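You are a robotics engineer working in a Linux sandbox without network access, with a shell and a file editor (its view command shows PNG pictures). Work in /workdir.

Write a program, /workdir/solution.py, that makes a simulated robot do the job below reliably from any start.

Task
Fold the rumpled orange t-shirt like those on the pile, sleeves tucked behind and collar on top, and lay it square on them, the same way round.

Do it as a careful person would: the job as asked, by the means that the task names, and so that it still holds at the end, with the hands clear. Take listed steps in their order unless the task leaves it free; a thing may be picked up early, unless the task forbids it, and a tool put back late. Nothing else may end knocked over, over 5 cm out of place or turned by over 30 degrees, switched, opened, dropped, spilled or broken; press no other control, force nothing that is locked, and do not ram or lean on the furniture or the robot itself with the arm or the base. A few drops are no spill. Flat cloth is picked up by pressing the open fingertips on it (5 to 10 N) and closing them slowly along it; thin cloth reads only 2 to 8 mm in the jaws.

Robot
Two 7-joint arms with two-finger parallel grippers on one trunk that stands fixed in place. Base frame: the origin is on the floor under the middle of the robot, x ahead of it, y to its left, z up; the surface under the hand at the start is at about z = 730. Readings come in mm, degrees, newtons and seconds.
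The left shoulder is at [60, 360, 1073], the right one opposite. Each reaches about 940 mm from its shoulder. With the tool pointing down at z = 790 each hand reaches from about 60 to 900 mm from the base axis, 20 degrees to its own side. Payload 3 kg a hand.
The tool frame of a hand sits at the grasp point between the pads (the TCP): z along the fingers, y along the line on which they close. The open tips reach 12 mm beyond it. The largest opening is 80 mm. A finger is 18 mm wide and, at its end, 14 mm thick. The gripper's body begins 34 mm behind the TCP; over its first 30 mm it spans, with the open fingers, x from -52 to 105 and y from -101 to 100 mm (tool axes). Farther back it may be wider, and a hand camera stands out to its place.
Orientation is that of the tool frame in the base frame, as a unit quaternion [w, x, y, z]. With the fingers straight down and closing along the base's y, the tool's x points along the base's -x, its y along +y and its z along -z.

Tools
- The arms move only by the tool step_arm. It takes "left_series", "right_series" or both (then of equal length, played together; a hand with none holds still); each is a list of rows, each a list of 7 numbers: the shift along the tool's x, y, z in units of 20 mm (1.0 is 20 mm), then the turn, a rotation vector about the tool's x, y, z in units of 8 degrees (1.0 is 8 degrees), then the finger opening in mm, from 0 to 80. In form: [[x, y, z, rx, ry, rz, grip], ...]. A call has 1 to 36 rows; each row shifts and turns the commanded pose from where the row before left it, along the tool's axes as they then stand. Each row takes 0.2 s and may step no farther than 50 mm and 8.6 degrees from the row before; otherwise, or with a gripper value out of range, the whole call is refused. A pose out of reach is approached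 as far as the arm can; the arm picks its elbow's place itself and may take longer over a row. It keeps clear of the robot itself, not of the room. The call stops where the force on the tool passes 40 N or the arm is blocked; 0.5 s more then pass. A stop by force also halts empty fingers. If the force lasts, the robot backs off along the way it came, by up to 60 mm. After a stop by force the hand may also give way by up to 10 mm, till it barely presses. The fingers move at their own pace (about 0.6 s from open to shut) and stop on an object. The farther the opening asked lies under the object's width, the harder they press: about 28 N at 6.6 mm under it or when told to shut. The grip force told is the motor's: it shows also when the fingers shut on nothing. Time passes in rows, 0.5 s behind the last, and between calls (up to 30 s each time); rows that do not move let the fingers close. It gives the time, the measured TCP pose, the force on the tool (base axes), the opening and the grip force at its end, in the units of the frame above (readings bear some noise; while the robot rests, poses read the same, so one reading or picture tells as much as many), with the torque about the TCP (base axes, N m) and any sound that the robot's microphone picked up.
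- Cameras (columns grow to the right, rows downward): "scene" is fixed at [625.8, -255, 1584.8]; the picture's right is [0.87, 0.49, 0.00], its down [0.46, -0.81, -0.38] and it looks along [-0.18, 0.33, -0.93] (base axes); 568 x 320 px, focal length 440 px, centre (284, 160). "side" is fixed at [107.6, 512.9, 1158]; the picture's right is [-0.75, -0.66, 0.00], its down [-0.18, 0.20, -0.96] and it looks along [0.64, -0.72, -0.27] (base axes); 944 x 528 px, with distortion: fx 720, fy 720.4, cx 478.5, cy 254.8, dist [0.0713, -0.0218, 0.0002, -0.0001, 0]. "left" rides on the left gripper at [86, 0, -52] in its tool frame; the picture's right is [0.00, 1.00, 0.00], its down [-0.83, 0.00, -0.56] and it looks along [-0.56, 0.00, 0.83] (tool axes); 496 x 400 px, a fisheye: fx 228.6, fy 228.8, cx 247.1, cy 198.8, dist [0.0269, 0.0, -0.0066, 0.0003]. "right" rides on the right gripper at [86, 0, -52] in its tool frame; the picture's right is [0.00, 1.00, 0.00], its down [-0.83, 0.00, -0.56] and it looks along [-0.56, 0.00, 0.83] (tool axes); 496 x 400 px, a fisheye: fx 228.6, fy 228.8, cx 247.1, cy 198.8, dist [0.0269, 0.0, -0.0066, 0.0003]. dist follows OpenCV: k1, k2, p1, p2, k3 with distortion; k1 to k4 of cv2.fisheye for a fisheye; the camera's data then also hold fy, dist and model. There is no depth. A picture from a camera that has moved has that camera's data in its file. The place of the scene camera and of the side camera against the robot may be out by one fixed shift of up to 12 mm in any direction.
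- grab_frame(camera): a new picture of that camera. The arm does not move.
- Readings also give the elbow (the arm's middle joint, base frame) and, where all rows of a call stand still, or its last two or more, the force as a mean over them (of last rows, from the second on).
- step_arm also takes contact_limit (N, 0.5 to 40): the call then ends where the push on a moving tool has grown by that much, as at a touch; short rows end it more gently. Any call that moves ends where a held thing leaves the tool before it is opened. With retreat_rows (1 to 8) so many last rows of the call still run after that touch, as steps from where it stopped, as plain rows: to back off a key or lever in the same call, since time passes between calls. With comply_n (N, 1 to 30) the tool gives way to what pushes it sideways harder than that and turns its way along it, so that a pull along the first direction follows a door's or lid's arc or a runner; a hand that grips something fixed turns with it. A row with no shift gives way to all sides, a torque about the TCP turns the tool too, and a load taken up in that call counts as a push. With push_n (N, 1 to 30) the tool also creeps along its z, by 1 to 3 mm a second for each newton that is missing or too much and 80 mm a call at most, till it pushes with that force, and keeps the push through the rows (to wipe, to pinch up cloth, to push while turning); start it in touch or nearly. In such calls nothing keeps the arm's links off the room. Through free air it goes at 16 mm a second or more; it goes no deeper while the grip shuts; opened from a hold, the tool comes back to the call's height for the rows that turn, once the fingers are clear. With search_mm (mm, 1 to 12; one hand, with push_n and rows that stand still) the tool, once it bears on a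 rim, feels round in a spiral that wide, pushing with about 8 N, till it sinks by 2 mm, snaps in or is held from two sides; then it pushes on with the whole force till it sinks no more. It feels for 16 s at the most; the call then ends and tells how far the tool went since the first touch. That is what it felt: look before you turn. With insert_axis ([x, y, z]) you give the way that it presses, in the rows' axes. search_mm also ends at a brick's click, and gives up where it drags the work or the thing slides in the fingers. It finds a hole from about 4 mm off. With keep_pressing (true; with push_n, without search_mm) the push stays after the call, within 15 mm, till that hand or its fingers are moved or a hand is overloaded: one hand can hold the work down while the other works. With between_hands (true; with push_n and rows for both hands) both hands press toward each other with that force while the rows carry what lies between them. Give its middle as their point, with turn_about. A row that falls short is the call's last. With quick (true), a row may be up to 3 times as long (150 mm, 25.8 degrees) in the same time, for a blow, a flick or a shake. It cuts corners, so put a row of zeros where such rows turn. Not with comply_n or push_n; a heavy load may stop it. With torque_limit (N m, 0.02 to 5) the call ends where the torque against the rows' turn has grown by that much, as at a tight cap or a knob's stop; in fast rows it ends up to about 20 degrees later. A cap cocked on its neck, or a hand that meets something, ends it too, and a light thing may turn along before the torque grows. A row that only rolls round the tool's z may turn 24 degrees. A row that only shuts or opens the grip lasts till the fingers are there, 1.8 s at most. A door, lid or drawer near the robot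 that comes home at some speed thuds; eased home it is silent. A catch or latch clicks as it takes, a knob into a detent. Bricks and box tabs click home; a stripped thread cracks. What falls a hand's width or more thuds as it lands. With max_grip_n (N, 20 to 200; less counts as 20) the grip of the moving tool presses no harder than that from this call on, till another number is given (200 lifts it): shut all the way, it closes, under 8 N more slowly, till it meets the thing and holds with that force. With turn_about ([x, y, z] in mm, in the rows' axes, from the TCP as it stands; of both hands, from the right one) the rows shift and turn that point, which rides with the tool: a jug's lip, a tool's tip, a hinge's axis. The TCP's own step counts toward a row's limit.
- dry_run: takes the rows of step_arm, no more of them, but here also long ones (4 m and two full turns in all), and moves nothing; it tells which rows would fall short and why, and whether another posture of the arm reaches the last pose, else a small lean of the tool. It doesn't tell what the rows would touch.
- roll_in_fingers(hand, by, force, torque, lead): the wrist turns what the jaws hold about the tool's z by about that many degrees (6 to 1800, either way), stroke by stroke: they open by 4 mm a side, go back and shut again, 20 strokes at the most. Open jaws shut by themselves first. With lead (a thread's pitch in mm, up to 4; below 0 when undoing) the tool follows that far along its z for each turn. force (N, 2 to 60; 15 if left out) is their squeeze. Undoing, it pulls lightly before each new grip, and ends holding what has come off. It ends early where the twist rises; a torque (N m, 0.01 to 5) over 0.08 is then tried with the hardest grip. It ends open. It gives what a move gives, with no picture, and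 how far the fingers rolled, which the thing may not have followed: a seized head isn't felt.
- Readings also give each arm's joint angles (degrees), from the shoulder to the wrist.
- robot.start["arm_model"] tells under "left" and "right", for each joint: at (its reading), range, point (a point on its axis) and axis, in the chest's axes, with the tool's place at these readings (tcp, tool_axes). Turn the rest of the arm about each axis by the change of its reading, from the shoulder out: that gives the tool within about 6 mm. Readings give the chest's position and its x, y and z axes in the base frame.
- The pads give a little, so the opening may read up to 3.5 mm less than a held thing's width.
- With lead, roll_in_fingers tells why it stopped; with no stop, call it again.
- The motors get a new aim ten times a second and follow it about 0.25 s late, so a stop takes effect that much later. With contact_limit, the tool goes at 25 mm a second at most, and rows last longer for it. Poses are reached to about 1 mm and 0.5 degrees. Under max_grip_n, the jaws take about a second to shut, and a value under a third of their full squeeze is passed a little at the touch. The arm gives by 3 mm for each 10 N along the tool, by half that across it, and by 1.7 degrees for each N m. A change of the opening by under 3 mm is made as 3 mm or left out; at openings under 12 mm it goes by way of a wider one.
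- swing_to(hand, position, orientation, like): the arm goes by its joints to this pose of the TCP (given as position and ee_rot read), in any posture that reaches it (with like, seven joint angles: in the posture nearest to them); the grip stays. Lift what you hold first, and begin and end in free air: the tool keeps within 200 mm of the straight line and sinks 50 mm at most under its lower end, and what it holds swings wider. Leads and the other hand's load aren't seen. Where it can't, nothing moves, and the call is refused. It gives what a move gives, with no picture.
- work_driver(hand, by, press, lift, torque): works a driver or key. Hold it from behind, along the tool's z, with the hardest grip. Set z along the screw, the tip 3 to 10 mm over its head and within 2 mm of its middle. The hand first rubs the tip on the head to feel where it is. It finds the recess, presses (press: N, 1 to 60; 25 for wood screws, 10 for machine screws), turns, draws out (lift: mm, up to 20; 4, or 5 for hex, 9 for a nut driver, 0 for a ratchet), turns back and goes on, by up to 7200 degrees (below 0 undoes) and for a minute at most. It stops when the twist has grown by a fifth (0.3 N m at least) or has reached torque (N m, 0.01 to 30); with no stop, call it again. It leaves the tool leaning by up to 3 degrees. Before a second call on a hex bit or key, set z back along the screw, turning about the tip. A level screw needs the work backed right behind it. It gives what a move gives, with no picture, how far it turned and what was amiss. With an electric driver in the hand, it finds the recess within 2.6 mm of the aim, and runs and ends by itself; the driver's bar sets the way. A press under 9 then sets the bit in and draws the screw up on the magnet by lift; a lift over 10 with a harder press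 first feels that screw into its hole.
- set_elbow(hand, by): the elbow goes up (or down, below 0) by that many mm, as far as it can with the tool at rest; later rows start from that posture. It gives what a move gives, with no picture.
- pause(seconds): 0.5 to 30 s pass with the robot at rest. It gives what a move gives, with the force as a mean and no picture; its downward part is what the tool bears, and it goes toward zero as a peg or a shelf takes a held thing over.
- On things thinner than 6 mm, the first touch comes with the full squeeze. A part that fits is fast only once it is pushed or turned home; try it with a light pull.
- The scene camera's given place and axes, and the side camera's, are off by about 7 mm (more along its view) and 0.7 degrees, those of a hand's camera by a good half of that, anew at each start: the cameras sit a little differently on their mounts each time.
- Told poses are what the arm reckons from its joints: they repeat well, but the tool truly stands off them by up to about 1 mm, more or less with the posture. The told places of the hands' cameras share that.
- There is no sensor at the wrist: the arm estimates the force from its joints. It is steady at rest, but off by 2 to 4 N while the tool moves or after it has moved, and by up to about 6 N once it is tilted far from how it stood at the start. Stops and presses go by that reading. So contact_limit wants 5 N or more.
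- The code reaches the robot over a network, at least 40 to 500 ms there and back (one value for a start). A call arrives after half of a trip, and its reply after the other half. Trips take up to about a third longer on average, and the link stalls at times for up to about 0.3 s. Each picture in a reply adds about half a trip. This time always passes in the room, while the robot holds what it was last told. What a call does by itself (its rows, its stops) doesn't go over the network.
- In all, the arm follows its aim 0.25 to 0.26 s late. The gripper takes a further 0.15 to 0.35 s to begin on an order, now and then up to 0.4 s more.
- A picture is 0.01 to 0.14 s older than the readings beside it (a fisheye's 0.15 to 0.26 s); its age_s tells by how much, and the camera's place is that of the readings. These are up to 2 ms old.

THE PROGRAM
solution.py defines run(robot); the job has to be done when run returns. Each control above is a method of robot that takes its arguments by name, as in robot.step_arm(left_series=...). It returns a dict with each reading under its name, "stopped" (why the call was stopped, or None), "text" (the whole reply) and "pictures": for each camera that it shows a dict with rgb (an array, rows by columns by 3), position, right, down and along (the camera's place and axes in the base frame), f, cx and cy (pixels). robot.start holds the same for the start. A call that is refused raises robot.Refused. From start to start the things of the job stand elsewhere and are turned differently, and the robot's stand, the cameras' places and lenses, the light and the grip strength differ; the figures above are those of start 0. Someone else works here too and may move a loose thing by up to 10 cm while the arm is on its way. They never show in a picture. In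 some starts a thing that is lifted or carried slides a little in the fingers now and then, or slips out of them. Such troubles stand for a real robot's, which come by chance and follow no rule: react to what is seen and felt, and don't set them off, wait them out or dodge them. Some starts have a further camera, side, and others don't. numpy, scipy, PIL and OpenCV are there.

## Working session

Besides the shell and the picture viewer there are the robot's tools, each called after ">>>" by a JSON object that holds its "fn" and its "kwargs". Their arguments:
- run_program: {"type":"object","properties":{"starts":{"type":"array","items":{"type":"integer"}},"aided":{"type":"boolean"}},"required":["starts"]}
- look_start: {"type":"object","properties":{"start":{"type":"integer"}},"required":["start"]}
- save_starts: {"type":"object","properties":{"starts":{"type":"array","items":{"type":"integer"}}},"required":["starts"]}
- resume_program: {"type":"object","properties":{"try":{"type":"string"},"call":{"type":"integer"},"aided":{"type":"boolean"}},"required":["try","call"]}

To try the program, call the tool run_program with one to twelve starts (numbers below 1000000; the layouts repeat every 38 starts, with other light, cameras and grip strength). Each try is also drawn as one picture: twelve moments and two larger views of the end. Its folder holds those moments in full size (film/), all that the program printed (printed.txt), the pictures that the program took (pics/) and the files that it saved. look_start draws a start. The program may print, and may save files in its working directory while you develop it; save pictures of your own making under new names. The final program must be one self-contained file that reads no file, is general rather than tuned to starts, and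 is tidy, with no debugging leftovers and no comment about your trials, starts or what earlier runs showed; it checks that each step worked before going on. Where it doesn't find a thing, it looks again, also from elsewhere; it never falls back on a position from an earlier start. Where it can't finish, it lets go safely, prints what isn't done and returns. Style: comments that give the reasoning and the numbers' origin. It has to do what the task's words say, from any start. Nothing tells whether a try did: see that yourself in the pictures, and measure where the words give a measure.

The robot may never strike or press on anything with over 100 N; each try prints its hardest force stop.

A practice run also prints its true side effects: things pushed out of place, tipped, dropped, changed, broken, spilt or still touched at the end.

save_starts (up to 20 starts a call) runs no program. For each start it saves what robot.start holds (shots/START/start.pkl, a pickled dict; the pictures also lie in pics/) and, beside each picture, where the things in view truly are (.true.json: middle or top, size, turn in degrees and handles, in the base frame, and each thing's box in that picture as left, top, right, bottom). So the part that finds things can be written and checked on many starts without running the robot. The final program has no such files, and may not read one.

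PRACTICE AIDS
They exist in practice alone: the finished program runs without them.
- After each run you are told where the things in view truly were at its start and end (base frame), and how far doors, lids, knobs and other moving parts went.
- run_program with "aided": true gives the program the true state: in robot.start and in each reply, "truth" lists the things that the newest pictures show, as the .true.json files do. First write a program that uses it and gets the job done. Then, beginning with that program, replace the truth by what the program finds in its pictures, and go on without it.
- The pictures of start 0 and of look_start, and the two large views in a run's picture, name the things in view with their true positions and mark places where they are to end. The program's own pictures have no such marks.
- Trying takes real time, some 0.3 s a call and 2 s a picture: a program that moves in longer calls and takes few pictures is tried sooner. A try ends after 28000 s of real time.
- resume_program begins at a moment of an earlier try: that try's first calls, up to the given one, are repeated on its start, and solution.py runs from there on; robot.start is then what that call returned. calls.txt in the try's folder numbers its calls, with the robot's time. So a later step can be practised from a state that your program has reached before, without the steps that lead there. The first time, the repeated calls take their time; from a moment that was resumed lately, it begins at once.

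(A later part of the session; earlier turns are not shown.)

View /workdir/view/strip026.jpg

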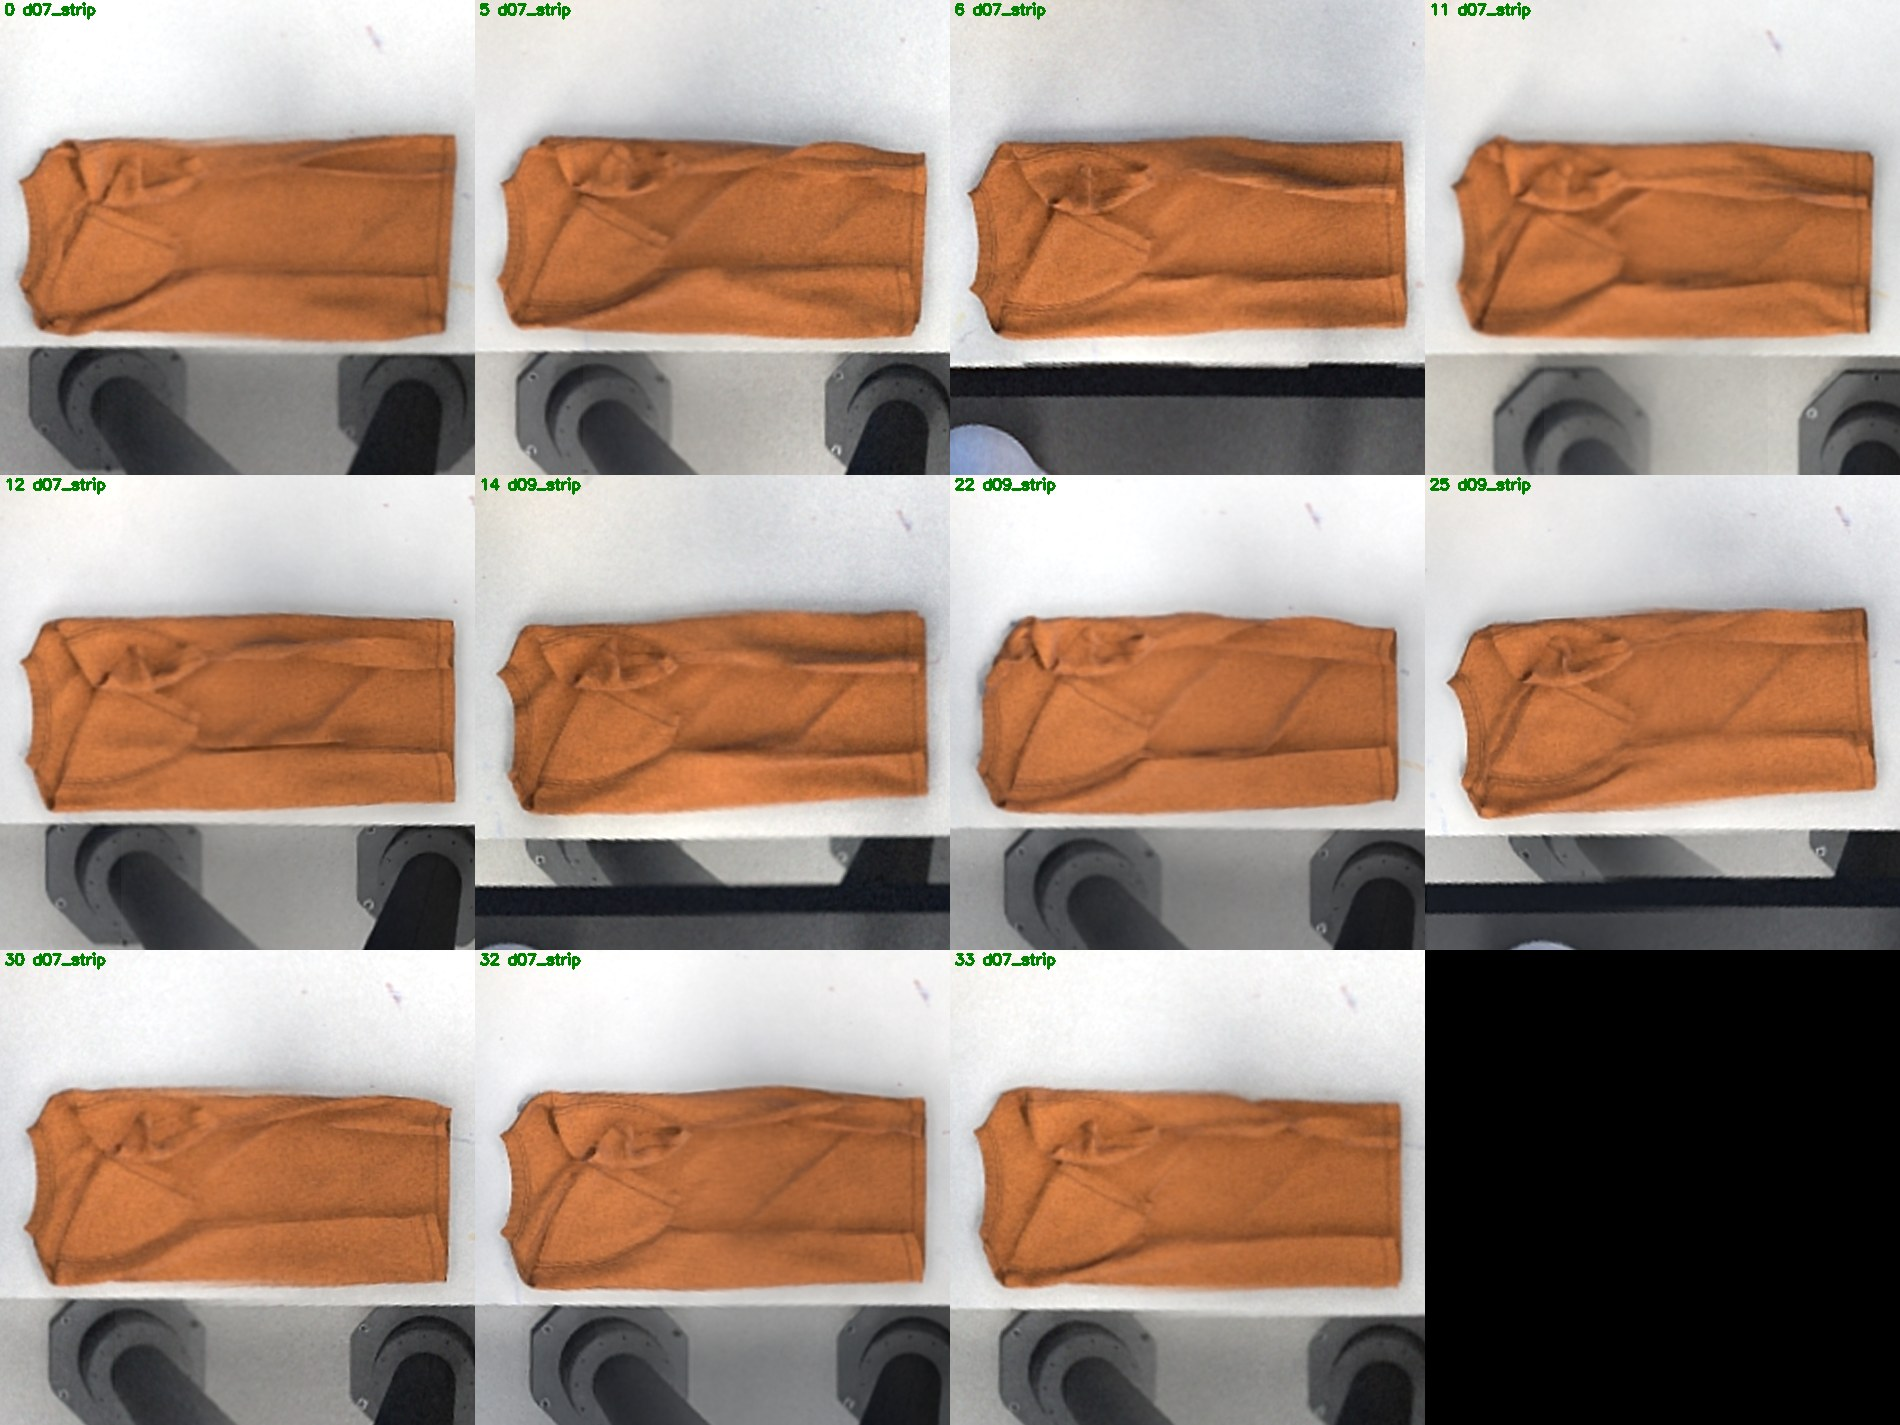

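View /workdir/view/a.jpg

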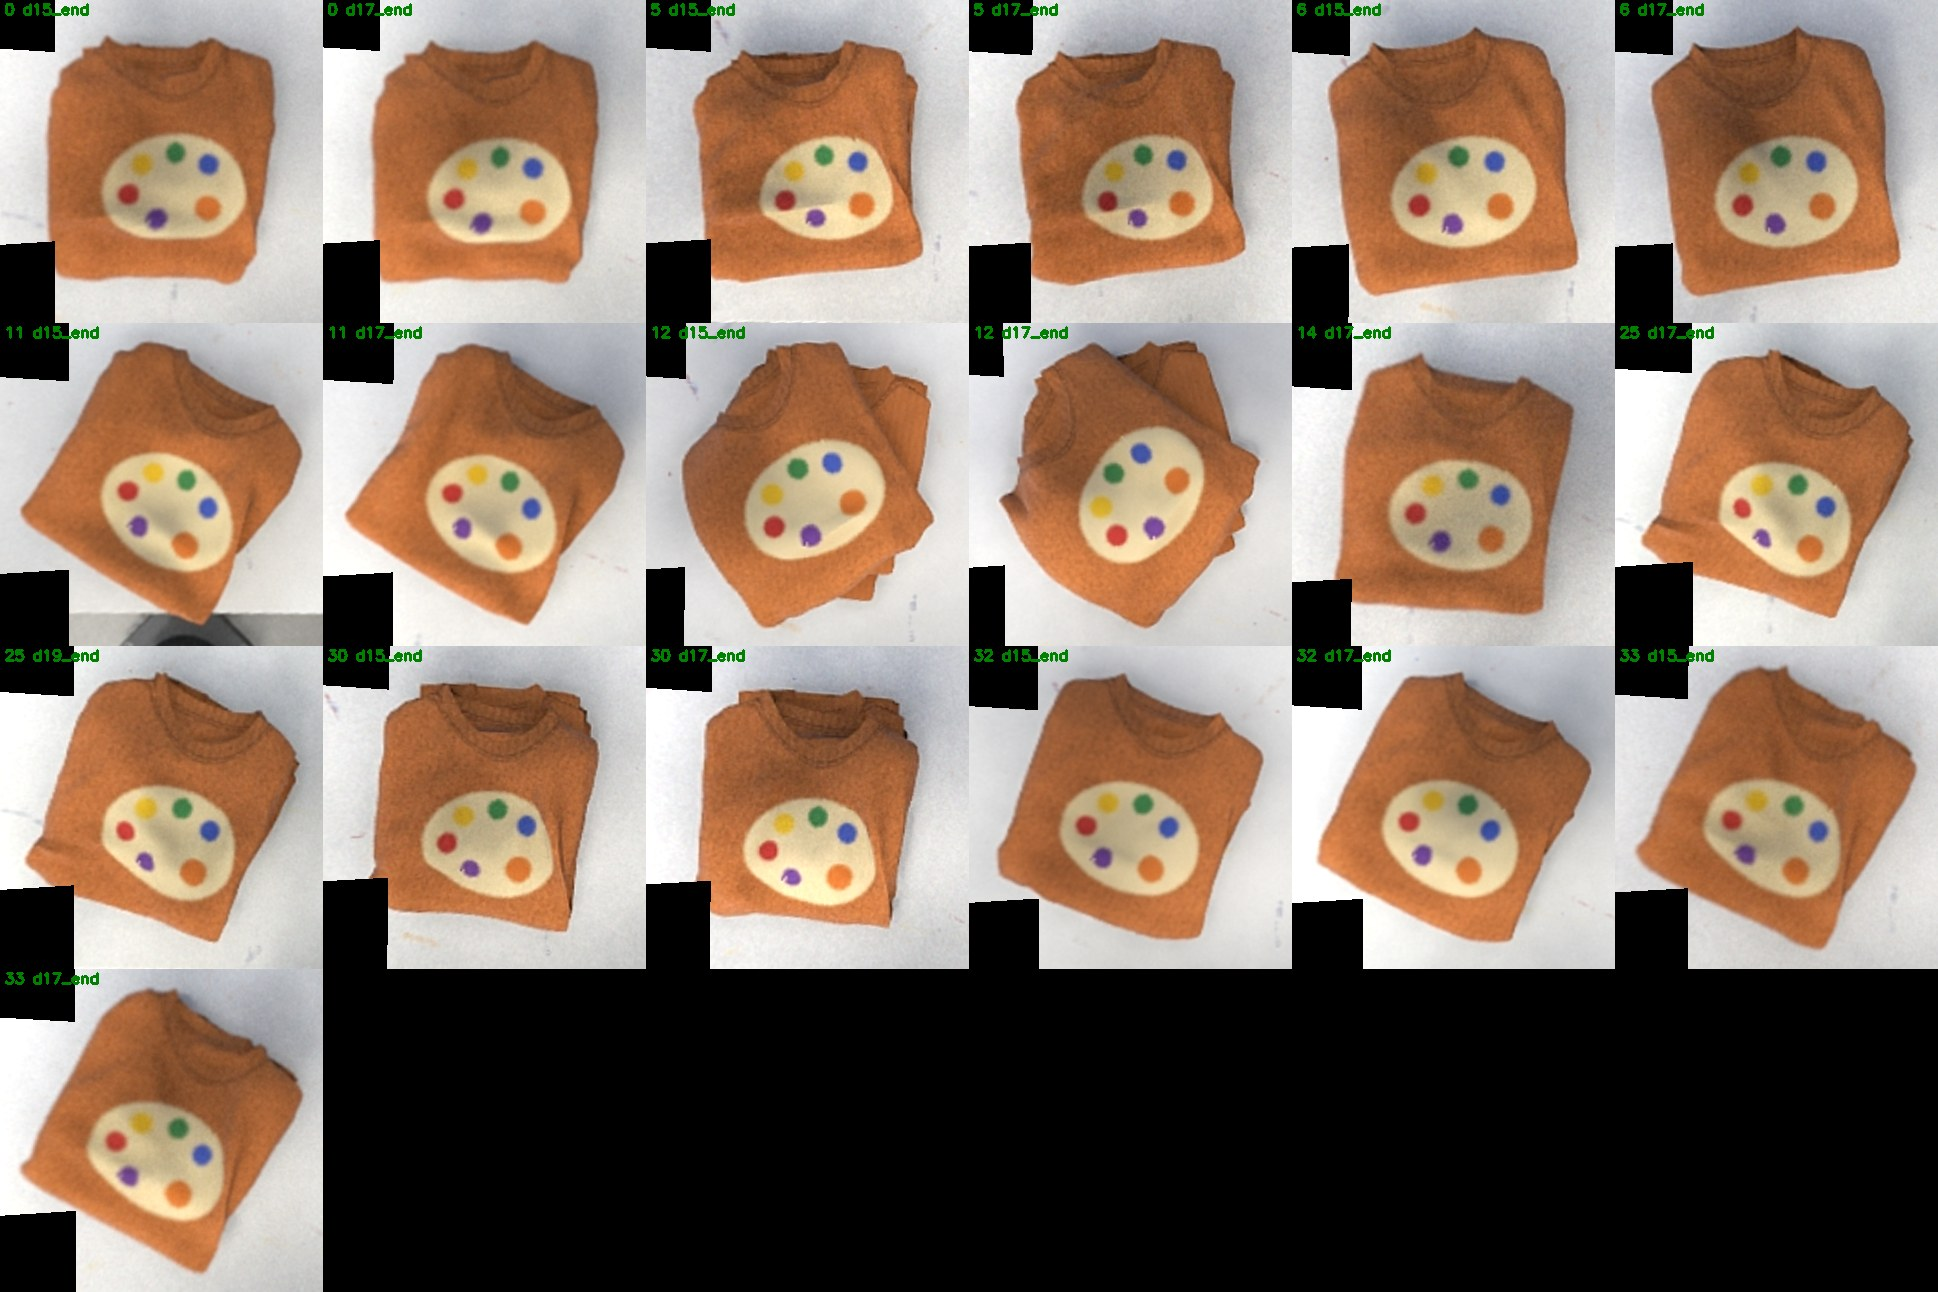

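```bash
cd /workdir; for s in 5 30; do echo == $s; grep -nE "^(near|lie|far|folded|PERFORM|half|variant|shove|route)" runs/026_start$s/log.txt | cut -c1-200 | head -30; done; grep -n -B8 -A22 "^far left" runs/026_start30/log.txt | cut -c1-260 | head -70; sed -n 1,3p runs/026_start30/calls.txt; cat dev/x_push2.py | head -40
```

```text
== 5
5:near 387.0 pile [ 633. -500.] 4.0 yc 154 xn 417.0
35:lie 540 -84 up False length 493 wedge 98 hem 302 True fold [-87, -89, -94, -97, -102, -107, -112, -137] bow 13 span [ 79.  85. 111.] False
38:PERFORM turn_over 36 {(0.0, 0.0): inf}
53:lie 500 -90 up True length 482 wedge 102 hem 278 True fold [-98, -92, -94, -95, -97, -97, -96, -98] bow 4 span [104.  87.  92.] False
56:PERFORM turn_over 36 {(0.0, 0.0): inf}
72:lie 612 -94 up False length 489 wedge 99 hem 251 True fold [-88, -88, -87, -86, -85, -87, -87, -85] bow 2 span [102.  82.  75.] True
73:far left 146 329 191
74:far right 469 241 201
77:PERFORM fold_far_side 32 {(0.0, 0.0): inf}
87:folded [529. 139.] 88.1 length 474 widths [203, 217, 211, 211, 213, 213, 212] widest 112 print []
88:half collar [535. 343.] drawn 33 skew 2
89:variant slack 2.5
95:PERFORM fold_in_half 28 {(0.5, 0.5): inf}
104:half seen -10
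111:folded [532. 222.] 86.3 length 246 widths [224, 229, 231, 229, 230, 227, 221] widest 118 print []
116:route 250 [(-90, 180)]
117:shove -90 180 right 0 [ 642. -641.  744.]
120:PERFORM shove 35 {(0.0,): inf}
128:route 0 []
131:folded [532. 222.] 86.2 length 246 widths [221, 227, 232, 229, 230, 227, 226] widest 118 print []
132:variant carry 48 free 200 skew -2 taut 4
138:PERFORM carry 19 {(0.5, 0.5): inf}
161:route 263 [(90, np.float64(192.59413540405794))]
162:shove 90 193 right 0 [ 603. -165.  746.]
165:PERFORM shove 35 {(0.0,): inf}
173:route 0 []
== 30
5:near 385.0 pile [ 765. -333.] 4.6 yc 154 xn 415.0
35:lie 536 -83 up False length 487 wedge 98 hem 296 True fold [-108, -108, -110, -118, -129, -141, -153, -163] bow 9 span [ 90. 105. 114.] True
38:PERFORM turn_over 36 {(0.0, 0.0): inf}
49:lie 597 -90 up True length 481 wedge 102 hem 262 True fold [-106, -104, -103, -105, -109, -111, -110, -110] bow 2 span [103. 104.  80.] False
52:PERFORM turn_over 36 {(0.0, 0.0): inf}
63:lie 552 -92 up False length 487 wedge 99 hem 262 True fold [-105, -99, -97, -95, -96, -99, -99, -95] bow 4 span [112. 101.  81.] True
64:far left 140 348 172
65:far right 470 247 195
68:PERFORM fold_far_side 32 {(0.0, 0.0): inf}
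79:folded [523. 140.] 89.1 length 471 widths [201, 209, 211, 207, 207, 215, 213] widest 111 print []
80:half collar [527. 341.] drawn 34 skew 0
81:variant slack 0
87:PERFORM fold_in_half 28 {(0.5, 0.5): inf}
97:half seen -4
104:folded [531. 227.] 88.0 length 248 widths [217, 223, 227, 229, 233, 235, 235] widest 119 print []
109:route 515 [(-41, 140)]
110:shove -41 140 right 31 [ 874. -455.  744.]
113:PERFORM shove 35 {(0.0,): inf}
121:route 0 []
124:folded [530. 227.] 88.1 length 248 widths [213, 223, 227, 229, 232, 235, 233] widest 119 print []
125:variant carry 48 free 203 skew -9 taut 4
131:PERFORM carry 19 {(0.5, 0.5): inf}
153:route 344 [(90, np.float64(97.4895967603276)), (180, np.float64(106.81590836767472))]
154:shove 90 97 right 0 [ 661. -100.  746.]
157:PERFORM shove 35 {(0.0,): inf}
165:route 174 [(180, np.float64(104.0254479782972))]
166:shove 180 104 right 0 [ 490. -344.  746.]
169:PERFORM shove 35 {(0.0,): inf}
173:shove trouble a move fell short: stopped in row 4 (right hand): the force on the tool passed its limit at 40 N (the readings are from after the stop); the commanded pose is now the measured one
178:route 171 [(180, np.float64(100.9505774640445))]
56-pinched {'left': 3.6, 'right': 3.3}
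57-#49 [1336s t=129.2] step 19  | l [879,341,1142] F[0,0,0] w3.3 q[11,47,-20,46,16,70,-94] | r [879,-77,1142] F[0,1,0] w3.3 q[19,49,0,46,-1,53,-70] 
58-#50 [1396s t=133.9] step 19  | l [422,342,758] F[0,0,1] w3.3 q[-6,22,16,161,34,-14,-114] | r [424,-74,757] F[2,1,-1] w3.3 q[74,33,-32,148,-12,-11,-29] 
59-#51 [1414s t=135.4] step 1  | l [423,342,758] F[-1,0,0] w36.3 q[-6,22,16,161,34,-14,-114] | r [423,-78,758] F[1,1,-1] w36.3 q[76,33,-34,149,-12,-12,-29] 
60-#52 [1426s t=138.6] step 9  | l [539,354,1131] F[-1,0,1] w79.9 q[37,-17,-31,125,-14,70,-79] | r [540,-47,1130] F[0,1,-1] w79.9 q[143,-17,-100,103,-21,78,-42] 
61-#53 [1432s t=142.6] swin 0 {'hand': 'right'} | r [540,-47,1130] F[-1,0,0] w79.9 q[43,4,-8,104,-4,74,-55] 
62-#54 pic left corners=[[680,-106,742],[778,261,733],[414,359,749],[411,-92,742]] top_z=756 own_corners=[[666,-105,732],[481,-87,736],[557,295,744],[778,261,733]] lies_open=0.76 neck=[531,371,732] 
63-lie 552 -92 up False length 487 wedge 99 hem 262 True fold [-105, -99, -97, -95, -96, -99, -99, -95] bow 4 span [112. 101.  81.] True
64:far left 140 348 172
65-far right 470 247 195
66-#56 [1441s t=147.2] step 13  | l [759,249,875] F[-1,0,0] w35.6 q[38,41,-31,100,31,32,-10] | r [650,-79,875] F[0,1,0] w35.6 q[33,32,-9,103,7,45,-67] 
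67-#57 dry every row is in reach
68-PERFORM fold_far_side 32 {(0.0, 0.0): inf}
69-#58 [1444s t=148.9] step 3  | l [761,248,793] F[0,0,1] w35.6 q[32,49,-24,98,35,25,-14] | r [651,-79,792] F[0,1,1] w35.6 q[32,41,-7,102,7,37,-67] 
70-#59 [1454s t=150.9] step 6  | l [759,248,748] F[-1,1,1] w35.6 q[31,55,-22,95,38,22,-16] | r [650,-79,747] F[0,0,0] w35.6 q[31,47,-6,100,8,34,-68] 
71-#60 [1505s t=154.9] step 4 {'push_n': 7.0} | l [762,247,746] F[0,0,5] w3.0 q[31,55,-22,94,38,22,-16] | r [653,-79,745] F[-1,-1,9] w2.6 q[31,47,-6,100,8,33,-68] 
72-pinched {'left': 3.0, 'right': 2.6}
73-#61 [1562s t=158.4] step 14  | l [584,252,753] F[-1,0,2] w3.0 q[40,37,-24,126,36,24,-15] | r [599,-78,752] F[0,1,3] w2.6 q[33,40,-5,112,7,28,-66] 
74-#62 [1581s t=159.9] step 1  | l [585,252,754] F[-1,0,0] w30.0 q[40,37,-24,126,36,25,-15] | r [598,-78,753] F[0,0,0] w29.7 q[33,40,-5,112,7,28,-66] 
75-#63 [1595s t=161.2] step 3  | l [584,253,804] F[1,-1,0] w30.0 q[45,30,-31,128,32,30,-12] | r [599,-78,805] F[0,0,-1] w29.7 q[33,34,-5,114,6,33,-65] 
76-#64 [1602s t=164.9] step 14  | l [541,352,1131] F[-1,2,0] w79.5 q[51,-19,-43,124,-19,72,-75] | r [540,-44,1130] F[-1,0,0] w79.9 q[40,4,-6,104,-4,75,-54] 
77-#65 [1606s t=167.4] swin 0 {'hand': 'left'} | l [539,353,1130] F[0,1,1] w79.5 q[-3,-14,6,125,-4,69,-87] 
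78-#66 pic left corners=[[623,-107,748],[629,351,739],[418,355,749],[425,-98,740]] top_z=765 own_corners=[[606,-101,743],[497,-90,736],[562,292,743],[603,258,747]] lies_open=0.56 neck=[535,367,732] 
79-folded [523. 140.] 89.1 length 471 widths [201, 209, 211, 207, 207, 215, 213] widest 111 print []
80-half collar [527. 341.] drawn 34 skew 0
81-variant slack 0
82-abreast {'left': ([599.0, -80.0], np.float64(19.0)), 'right': ([442.0, -77.0], np.float64(9.0))}
83-#69 [1619s t=172.4] step 13  | l [600,32,950] F[1,2,0] w57.8 q[16,34,18,86,-5,80,-147] | r [442,-188,950] F[0,0,-1] w58.1 q[30,-14,-6,158,-2,26,26] 
84-#70 [1621s t=173.7] swin 0 {'hand': 'left'} | l [599,30,950] F[2,1,0] w57.8 q[24,33,7,87,1,79,-151] 
85-#71 [1622s t=175.0] swin 0 {'hand': 'right'} | r [442,-188,950] F[0,0,-2] w58.1 q[23,-14,1,158,2,26,23] 
86-#72 dry every row is in reach
1 1.9 s step_arm
2 2.1 s grab_frame
3 2.5 s grab_frame
_VAR=[(16,.03,10,0),(16,.03,15,0),(15.5,0,15,0),(17,0,20,1),(14.5,0,0,0),(15,.02,5,0),(18.5,0,15,0),(16,0,20,0)]
_BIAS={90:-4,-90:3,180:2.5,0:-1.5}
def _shove(self,side,distance,z,rise,tilt,flip):
    arms=self.arms
    hand,lack,(first,last),after=self.stroke(self.pile,side,distance,tilt)
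    if hand=='left' or lack>25: return None
    push=unit(last-first)[:2]; yaw=wrap(heading(push),-45*OUT[hand],180); touch=first[:2]+25*push
    if flip and side==-90: yaw-=180
    fix=np.clip(self.home.angle-self.pile.angle,-5,5)
    arms.travel({hand:dict(xy=first[:2],z=TABLE+150,yaw=yaw-_BIAS[side]+fix,pitch=tilt*np.sign(way(yaw)@push),roll=0,grip=80)},TABLE+150)
    arms.move({hand:[dict(z=TABLE+z)]},pace=14,ease=1)
    stops=0
    for k in range(4):
        try:
            arms.move({hand:[dict(xy=last[:2],z=TABLE+z+rise*distance)]},pace=12,ease=1); break
        except Trouble:
            stops+=1; arms.move({hand:[dict(xy=arms.at(hand)[:2]-12*push),dict(z=TABLE+z)]},pace=12)
    got=(arms.at(hand)[:2]-touch)@push
    arms.move({hand:[dict(xy=arms.at(hand)[:2]-20*push),dict(z=TABLE+150)]})
    old=self.pile
    self.locate_pile(old.origin+got*push)
    d=self.pile.origin-old.origin
    log('RESULT',(z,rise,tilt,flip),side,stops,'hand',round(got),'pile',round(d@push),'aside',round(d@way(heading(push)+90)),'turn',round(self.pile.angle-old.angle-fix,1))
    return True
def _work(self):
    self.survey(); self.park('left'); k=_ORDER.index(_S['n']); self.locate_pile(self.pile.origin); self.home=self.pile
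    for i in range(6):
        v=_VAR[(6*k+i)%len(_VAR)]
        _shove(self,90,100,*v); _shove(self,-90,max(self.pile.local(self.home.origin)[1],40),*v)
        if _shove(self,0,60,*v): _shove(self,180,max(self.pile.local(self.home.origin)[0],40),*v)
    self.home=None
Job.work=_work
```

```bash
cd /workdir; cp src/c_job.py dev/c_job_026.py; cp src/b3_finding.py dev/b3_finding_026.py; grep -hE "^(tail|diagonal)" runs/02[0-6]_start*/log.txt | sed 's/\[.*\]//' | awk '/^tail/{t=t" "$2; next} {print t, "|", $2, $3; t=""}' | sort -k1,1n | awk '{printf "%s;  ", $0} END{print ""}' | fold -w 230; for s in 19 22; do echo == $s; grep -E "^(tail|diag|lie|TROUBLE|folded|near)" runs/026_start$s/log.txt | cut -c1-150; done
```

```text
 248 272 290 237 351 266 345 332 348 285 216 230 261 171 225 386 352 407 | 650 -138;   368 314 359 375 326 321 395 | 564 -137;   383 359 401 | 693 -139;   385 352 370 432 | 549 139;   386 329 387 | 633 -137;   386 367 390 | 598 -1
35;   387 325 393 | 681 -141;   388 354 393 | 618 -130;   388 360 406 | 624 -137;   389 338 377 | 578 -142;   390 334 374 | 485 -147;   391 | 561 -130;   391 | 598 -133;   391 | 614 -133;   392 | 601 -134;   392 | 621 -136;   394 
| 608 -134;   394 | 609 -137;   395 | 612 -135;   395 | 640 -136;   396 | 711 -138;   397 | 694 -140;   398 | 576 -131;   398 | 650 -135;   398 | 655 -137;   398 | 707 -137;   399 | 592 -137;   399 | 599 -130;   399 | 633 -134;   
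399 | 646 -137;   400 | 569 -136;   400 | 621 -138;   400 | 642 -137;   400 | 643 -139;   400 | 656 -138;   400 | 683 -139;   400 | 695 -140;   401 | 577 -136;   401 | 655 -136;   402 | 633 -134;   402 | 688 -136;   403 | 600 -136
;   403 | 618 -136;   403 | 623 -137;   404 | 603 -136;   405 | 653 -137;   406 396 | 702 -138;   406 | 600 -137;   407 | 576 -135;   407 | 632 -132;   407 | 633 -134;   408 | 667 -139;   409 | 620 -136;   409 | 647 -136;   409 | 
679 -139;   411 | 576 -136;   412 | 677 -138;   415 | 669 -139;   419 | 667 -138;  
== 19
near 391.0 pile [ 742. -371.] 11.7 yc 156 xn 421.0
tail [546. -58.] 390
tail [586.  -4.] 334
tail [514. -40.] 374
diagonal 485 -147
TROUBLE a move fell short: stopped in row 16 (right hand): the held thing left the tool; the commanded pose is now the measured one ['run', 'work', 'o
near 391.0 pile [ 742. -372.] 10.8 yc 156 xn 421.0
TROUBLE the shirt does not show ['run', 'work', 'open_up', 'draw_out', 'shirt_in']
== 22
near 385.0 pile [ 748. -330.] -27.9 yc 161 xn 415.0
tail [590. -18.] 391
diagonal 598 -133
lie 496 -79 up False length 491 wedge 98 hem 306 True fold [-89, -95, -101, -108, -116, -148, -180, -182] bow 19 span [ 19.  83. 137.] False
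lie 510 -82 up False length 482 wedge 104 hem 273 True fold [-50, -57, -62, -71, -76, -84, -91, -96] bow 2 span [37. 55. 88.] False
lie 551 -87 up False length 485 wedge 97 hem 274 True fold [-83, -85, -88, -91, -94, -97, -99, -104] bow 1 span [75. 83. 91.] False
lie 597 -90 up True length 484 wedge 101 hem 274 True fold [-91, -85, -86, -88, -90, -90, -90, -93] bow 4 span [86. 85. 87.] False
lie 533 -88 up False length 487 wedge 98 hem 274 True fold [-86, -90, -92, -93, -95, -97, -99, -102] bow 1 span [84. 84. 96.] True
folded [526. 152.] 90.6 length 468 widths [191, 209, 209, 219, 217, 217, 215] widest 112 print []
folded [531. 222.] 89.8 length 243 widths [193, 221, 223, 225, 221, 219, 219] widest 118 print []
folded [531. 222.] 89.4 length 246 widths [187, 221, 221, 223, 223, 219, 219] widest 118 print []
TROUBLE the fold came out crooked ['run', 'work', '__init__']
near 385.0 pile [655. -90.] -45.6 yc 412 xn 415.0
near 385.0 pile [ 757. -313.] -47.0 yc 189 xn 415.0
tail [616. 158.] 248
tail [462. 148.] 272
tail [660. 126.] 290
tail [534. 164.] 237
tail [604.  52.] 351
tail [578. 134.] 266
tail [540.  56.] 345
tail [530.  70.] 332
tail [596.  52.] 348
tail [442. 140.] 285
tail [668. 210.] 216
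tail [450. 200.] 230
tail [482. 152.] 261
tail [624. 238.] 171
tail [504. 184.] 225
TROUBLE the shirt does not open ['run', 'work', 'open_up']
```

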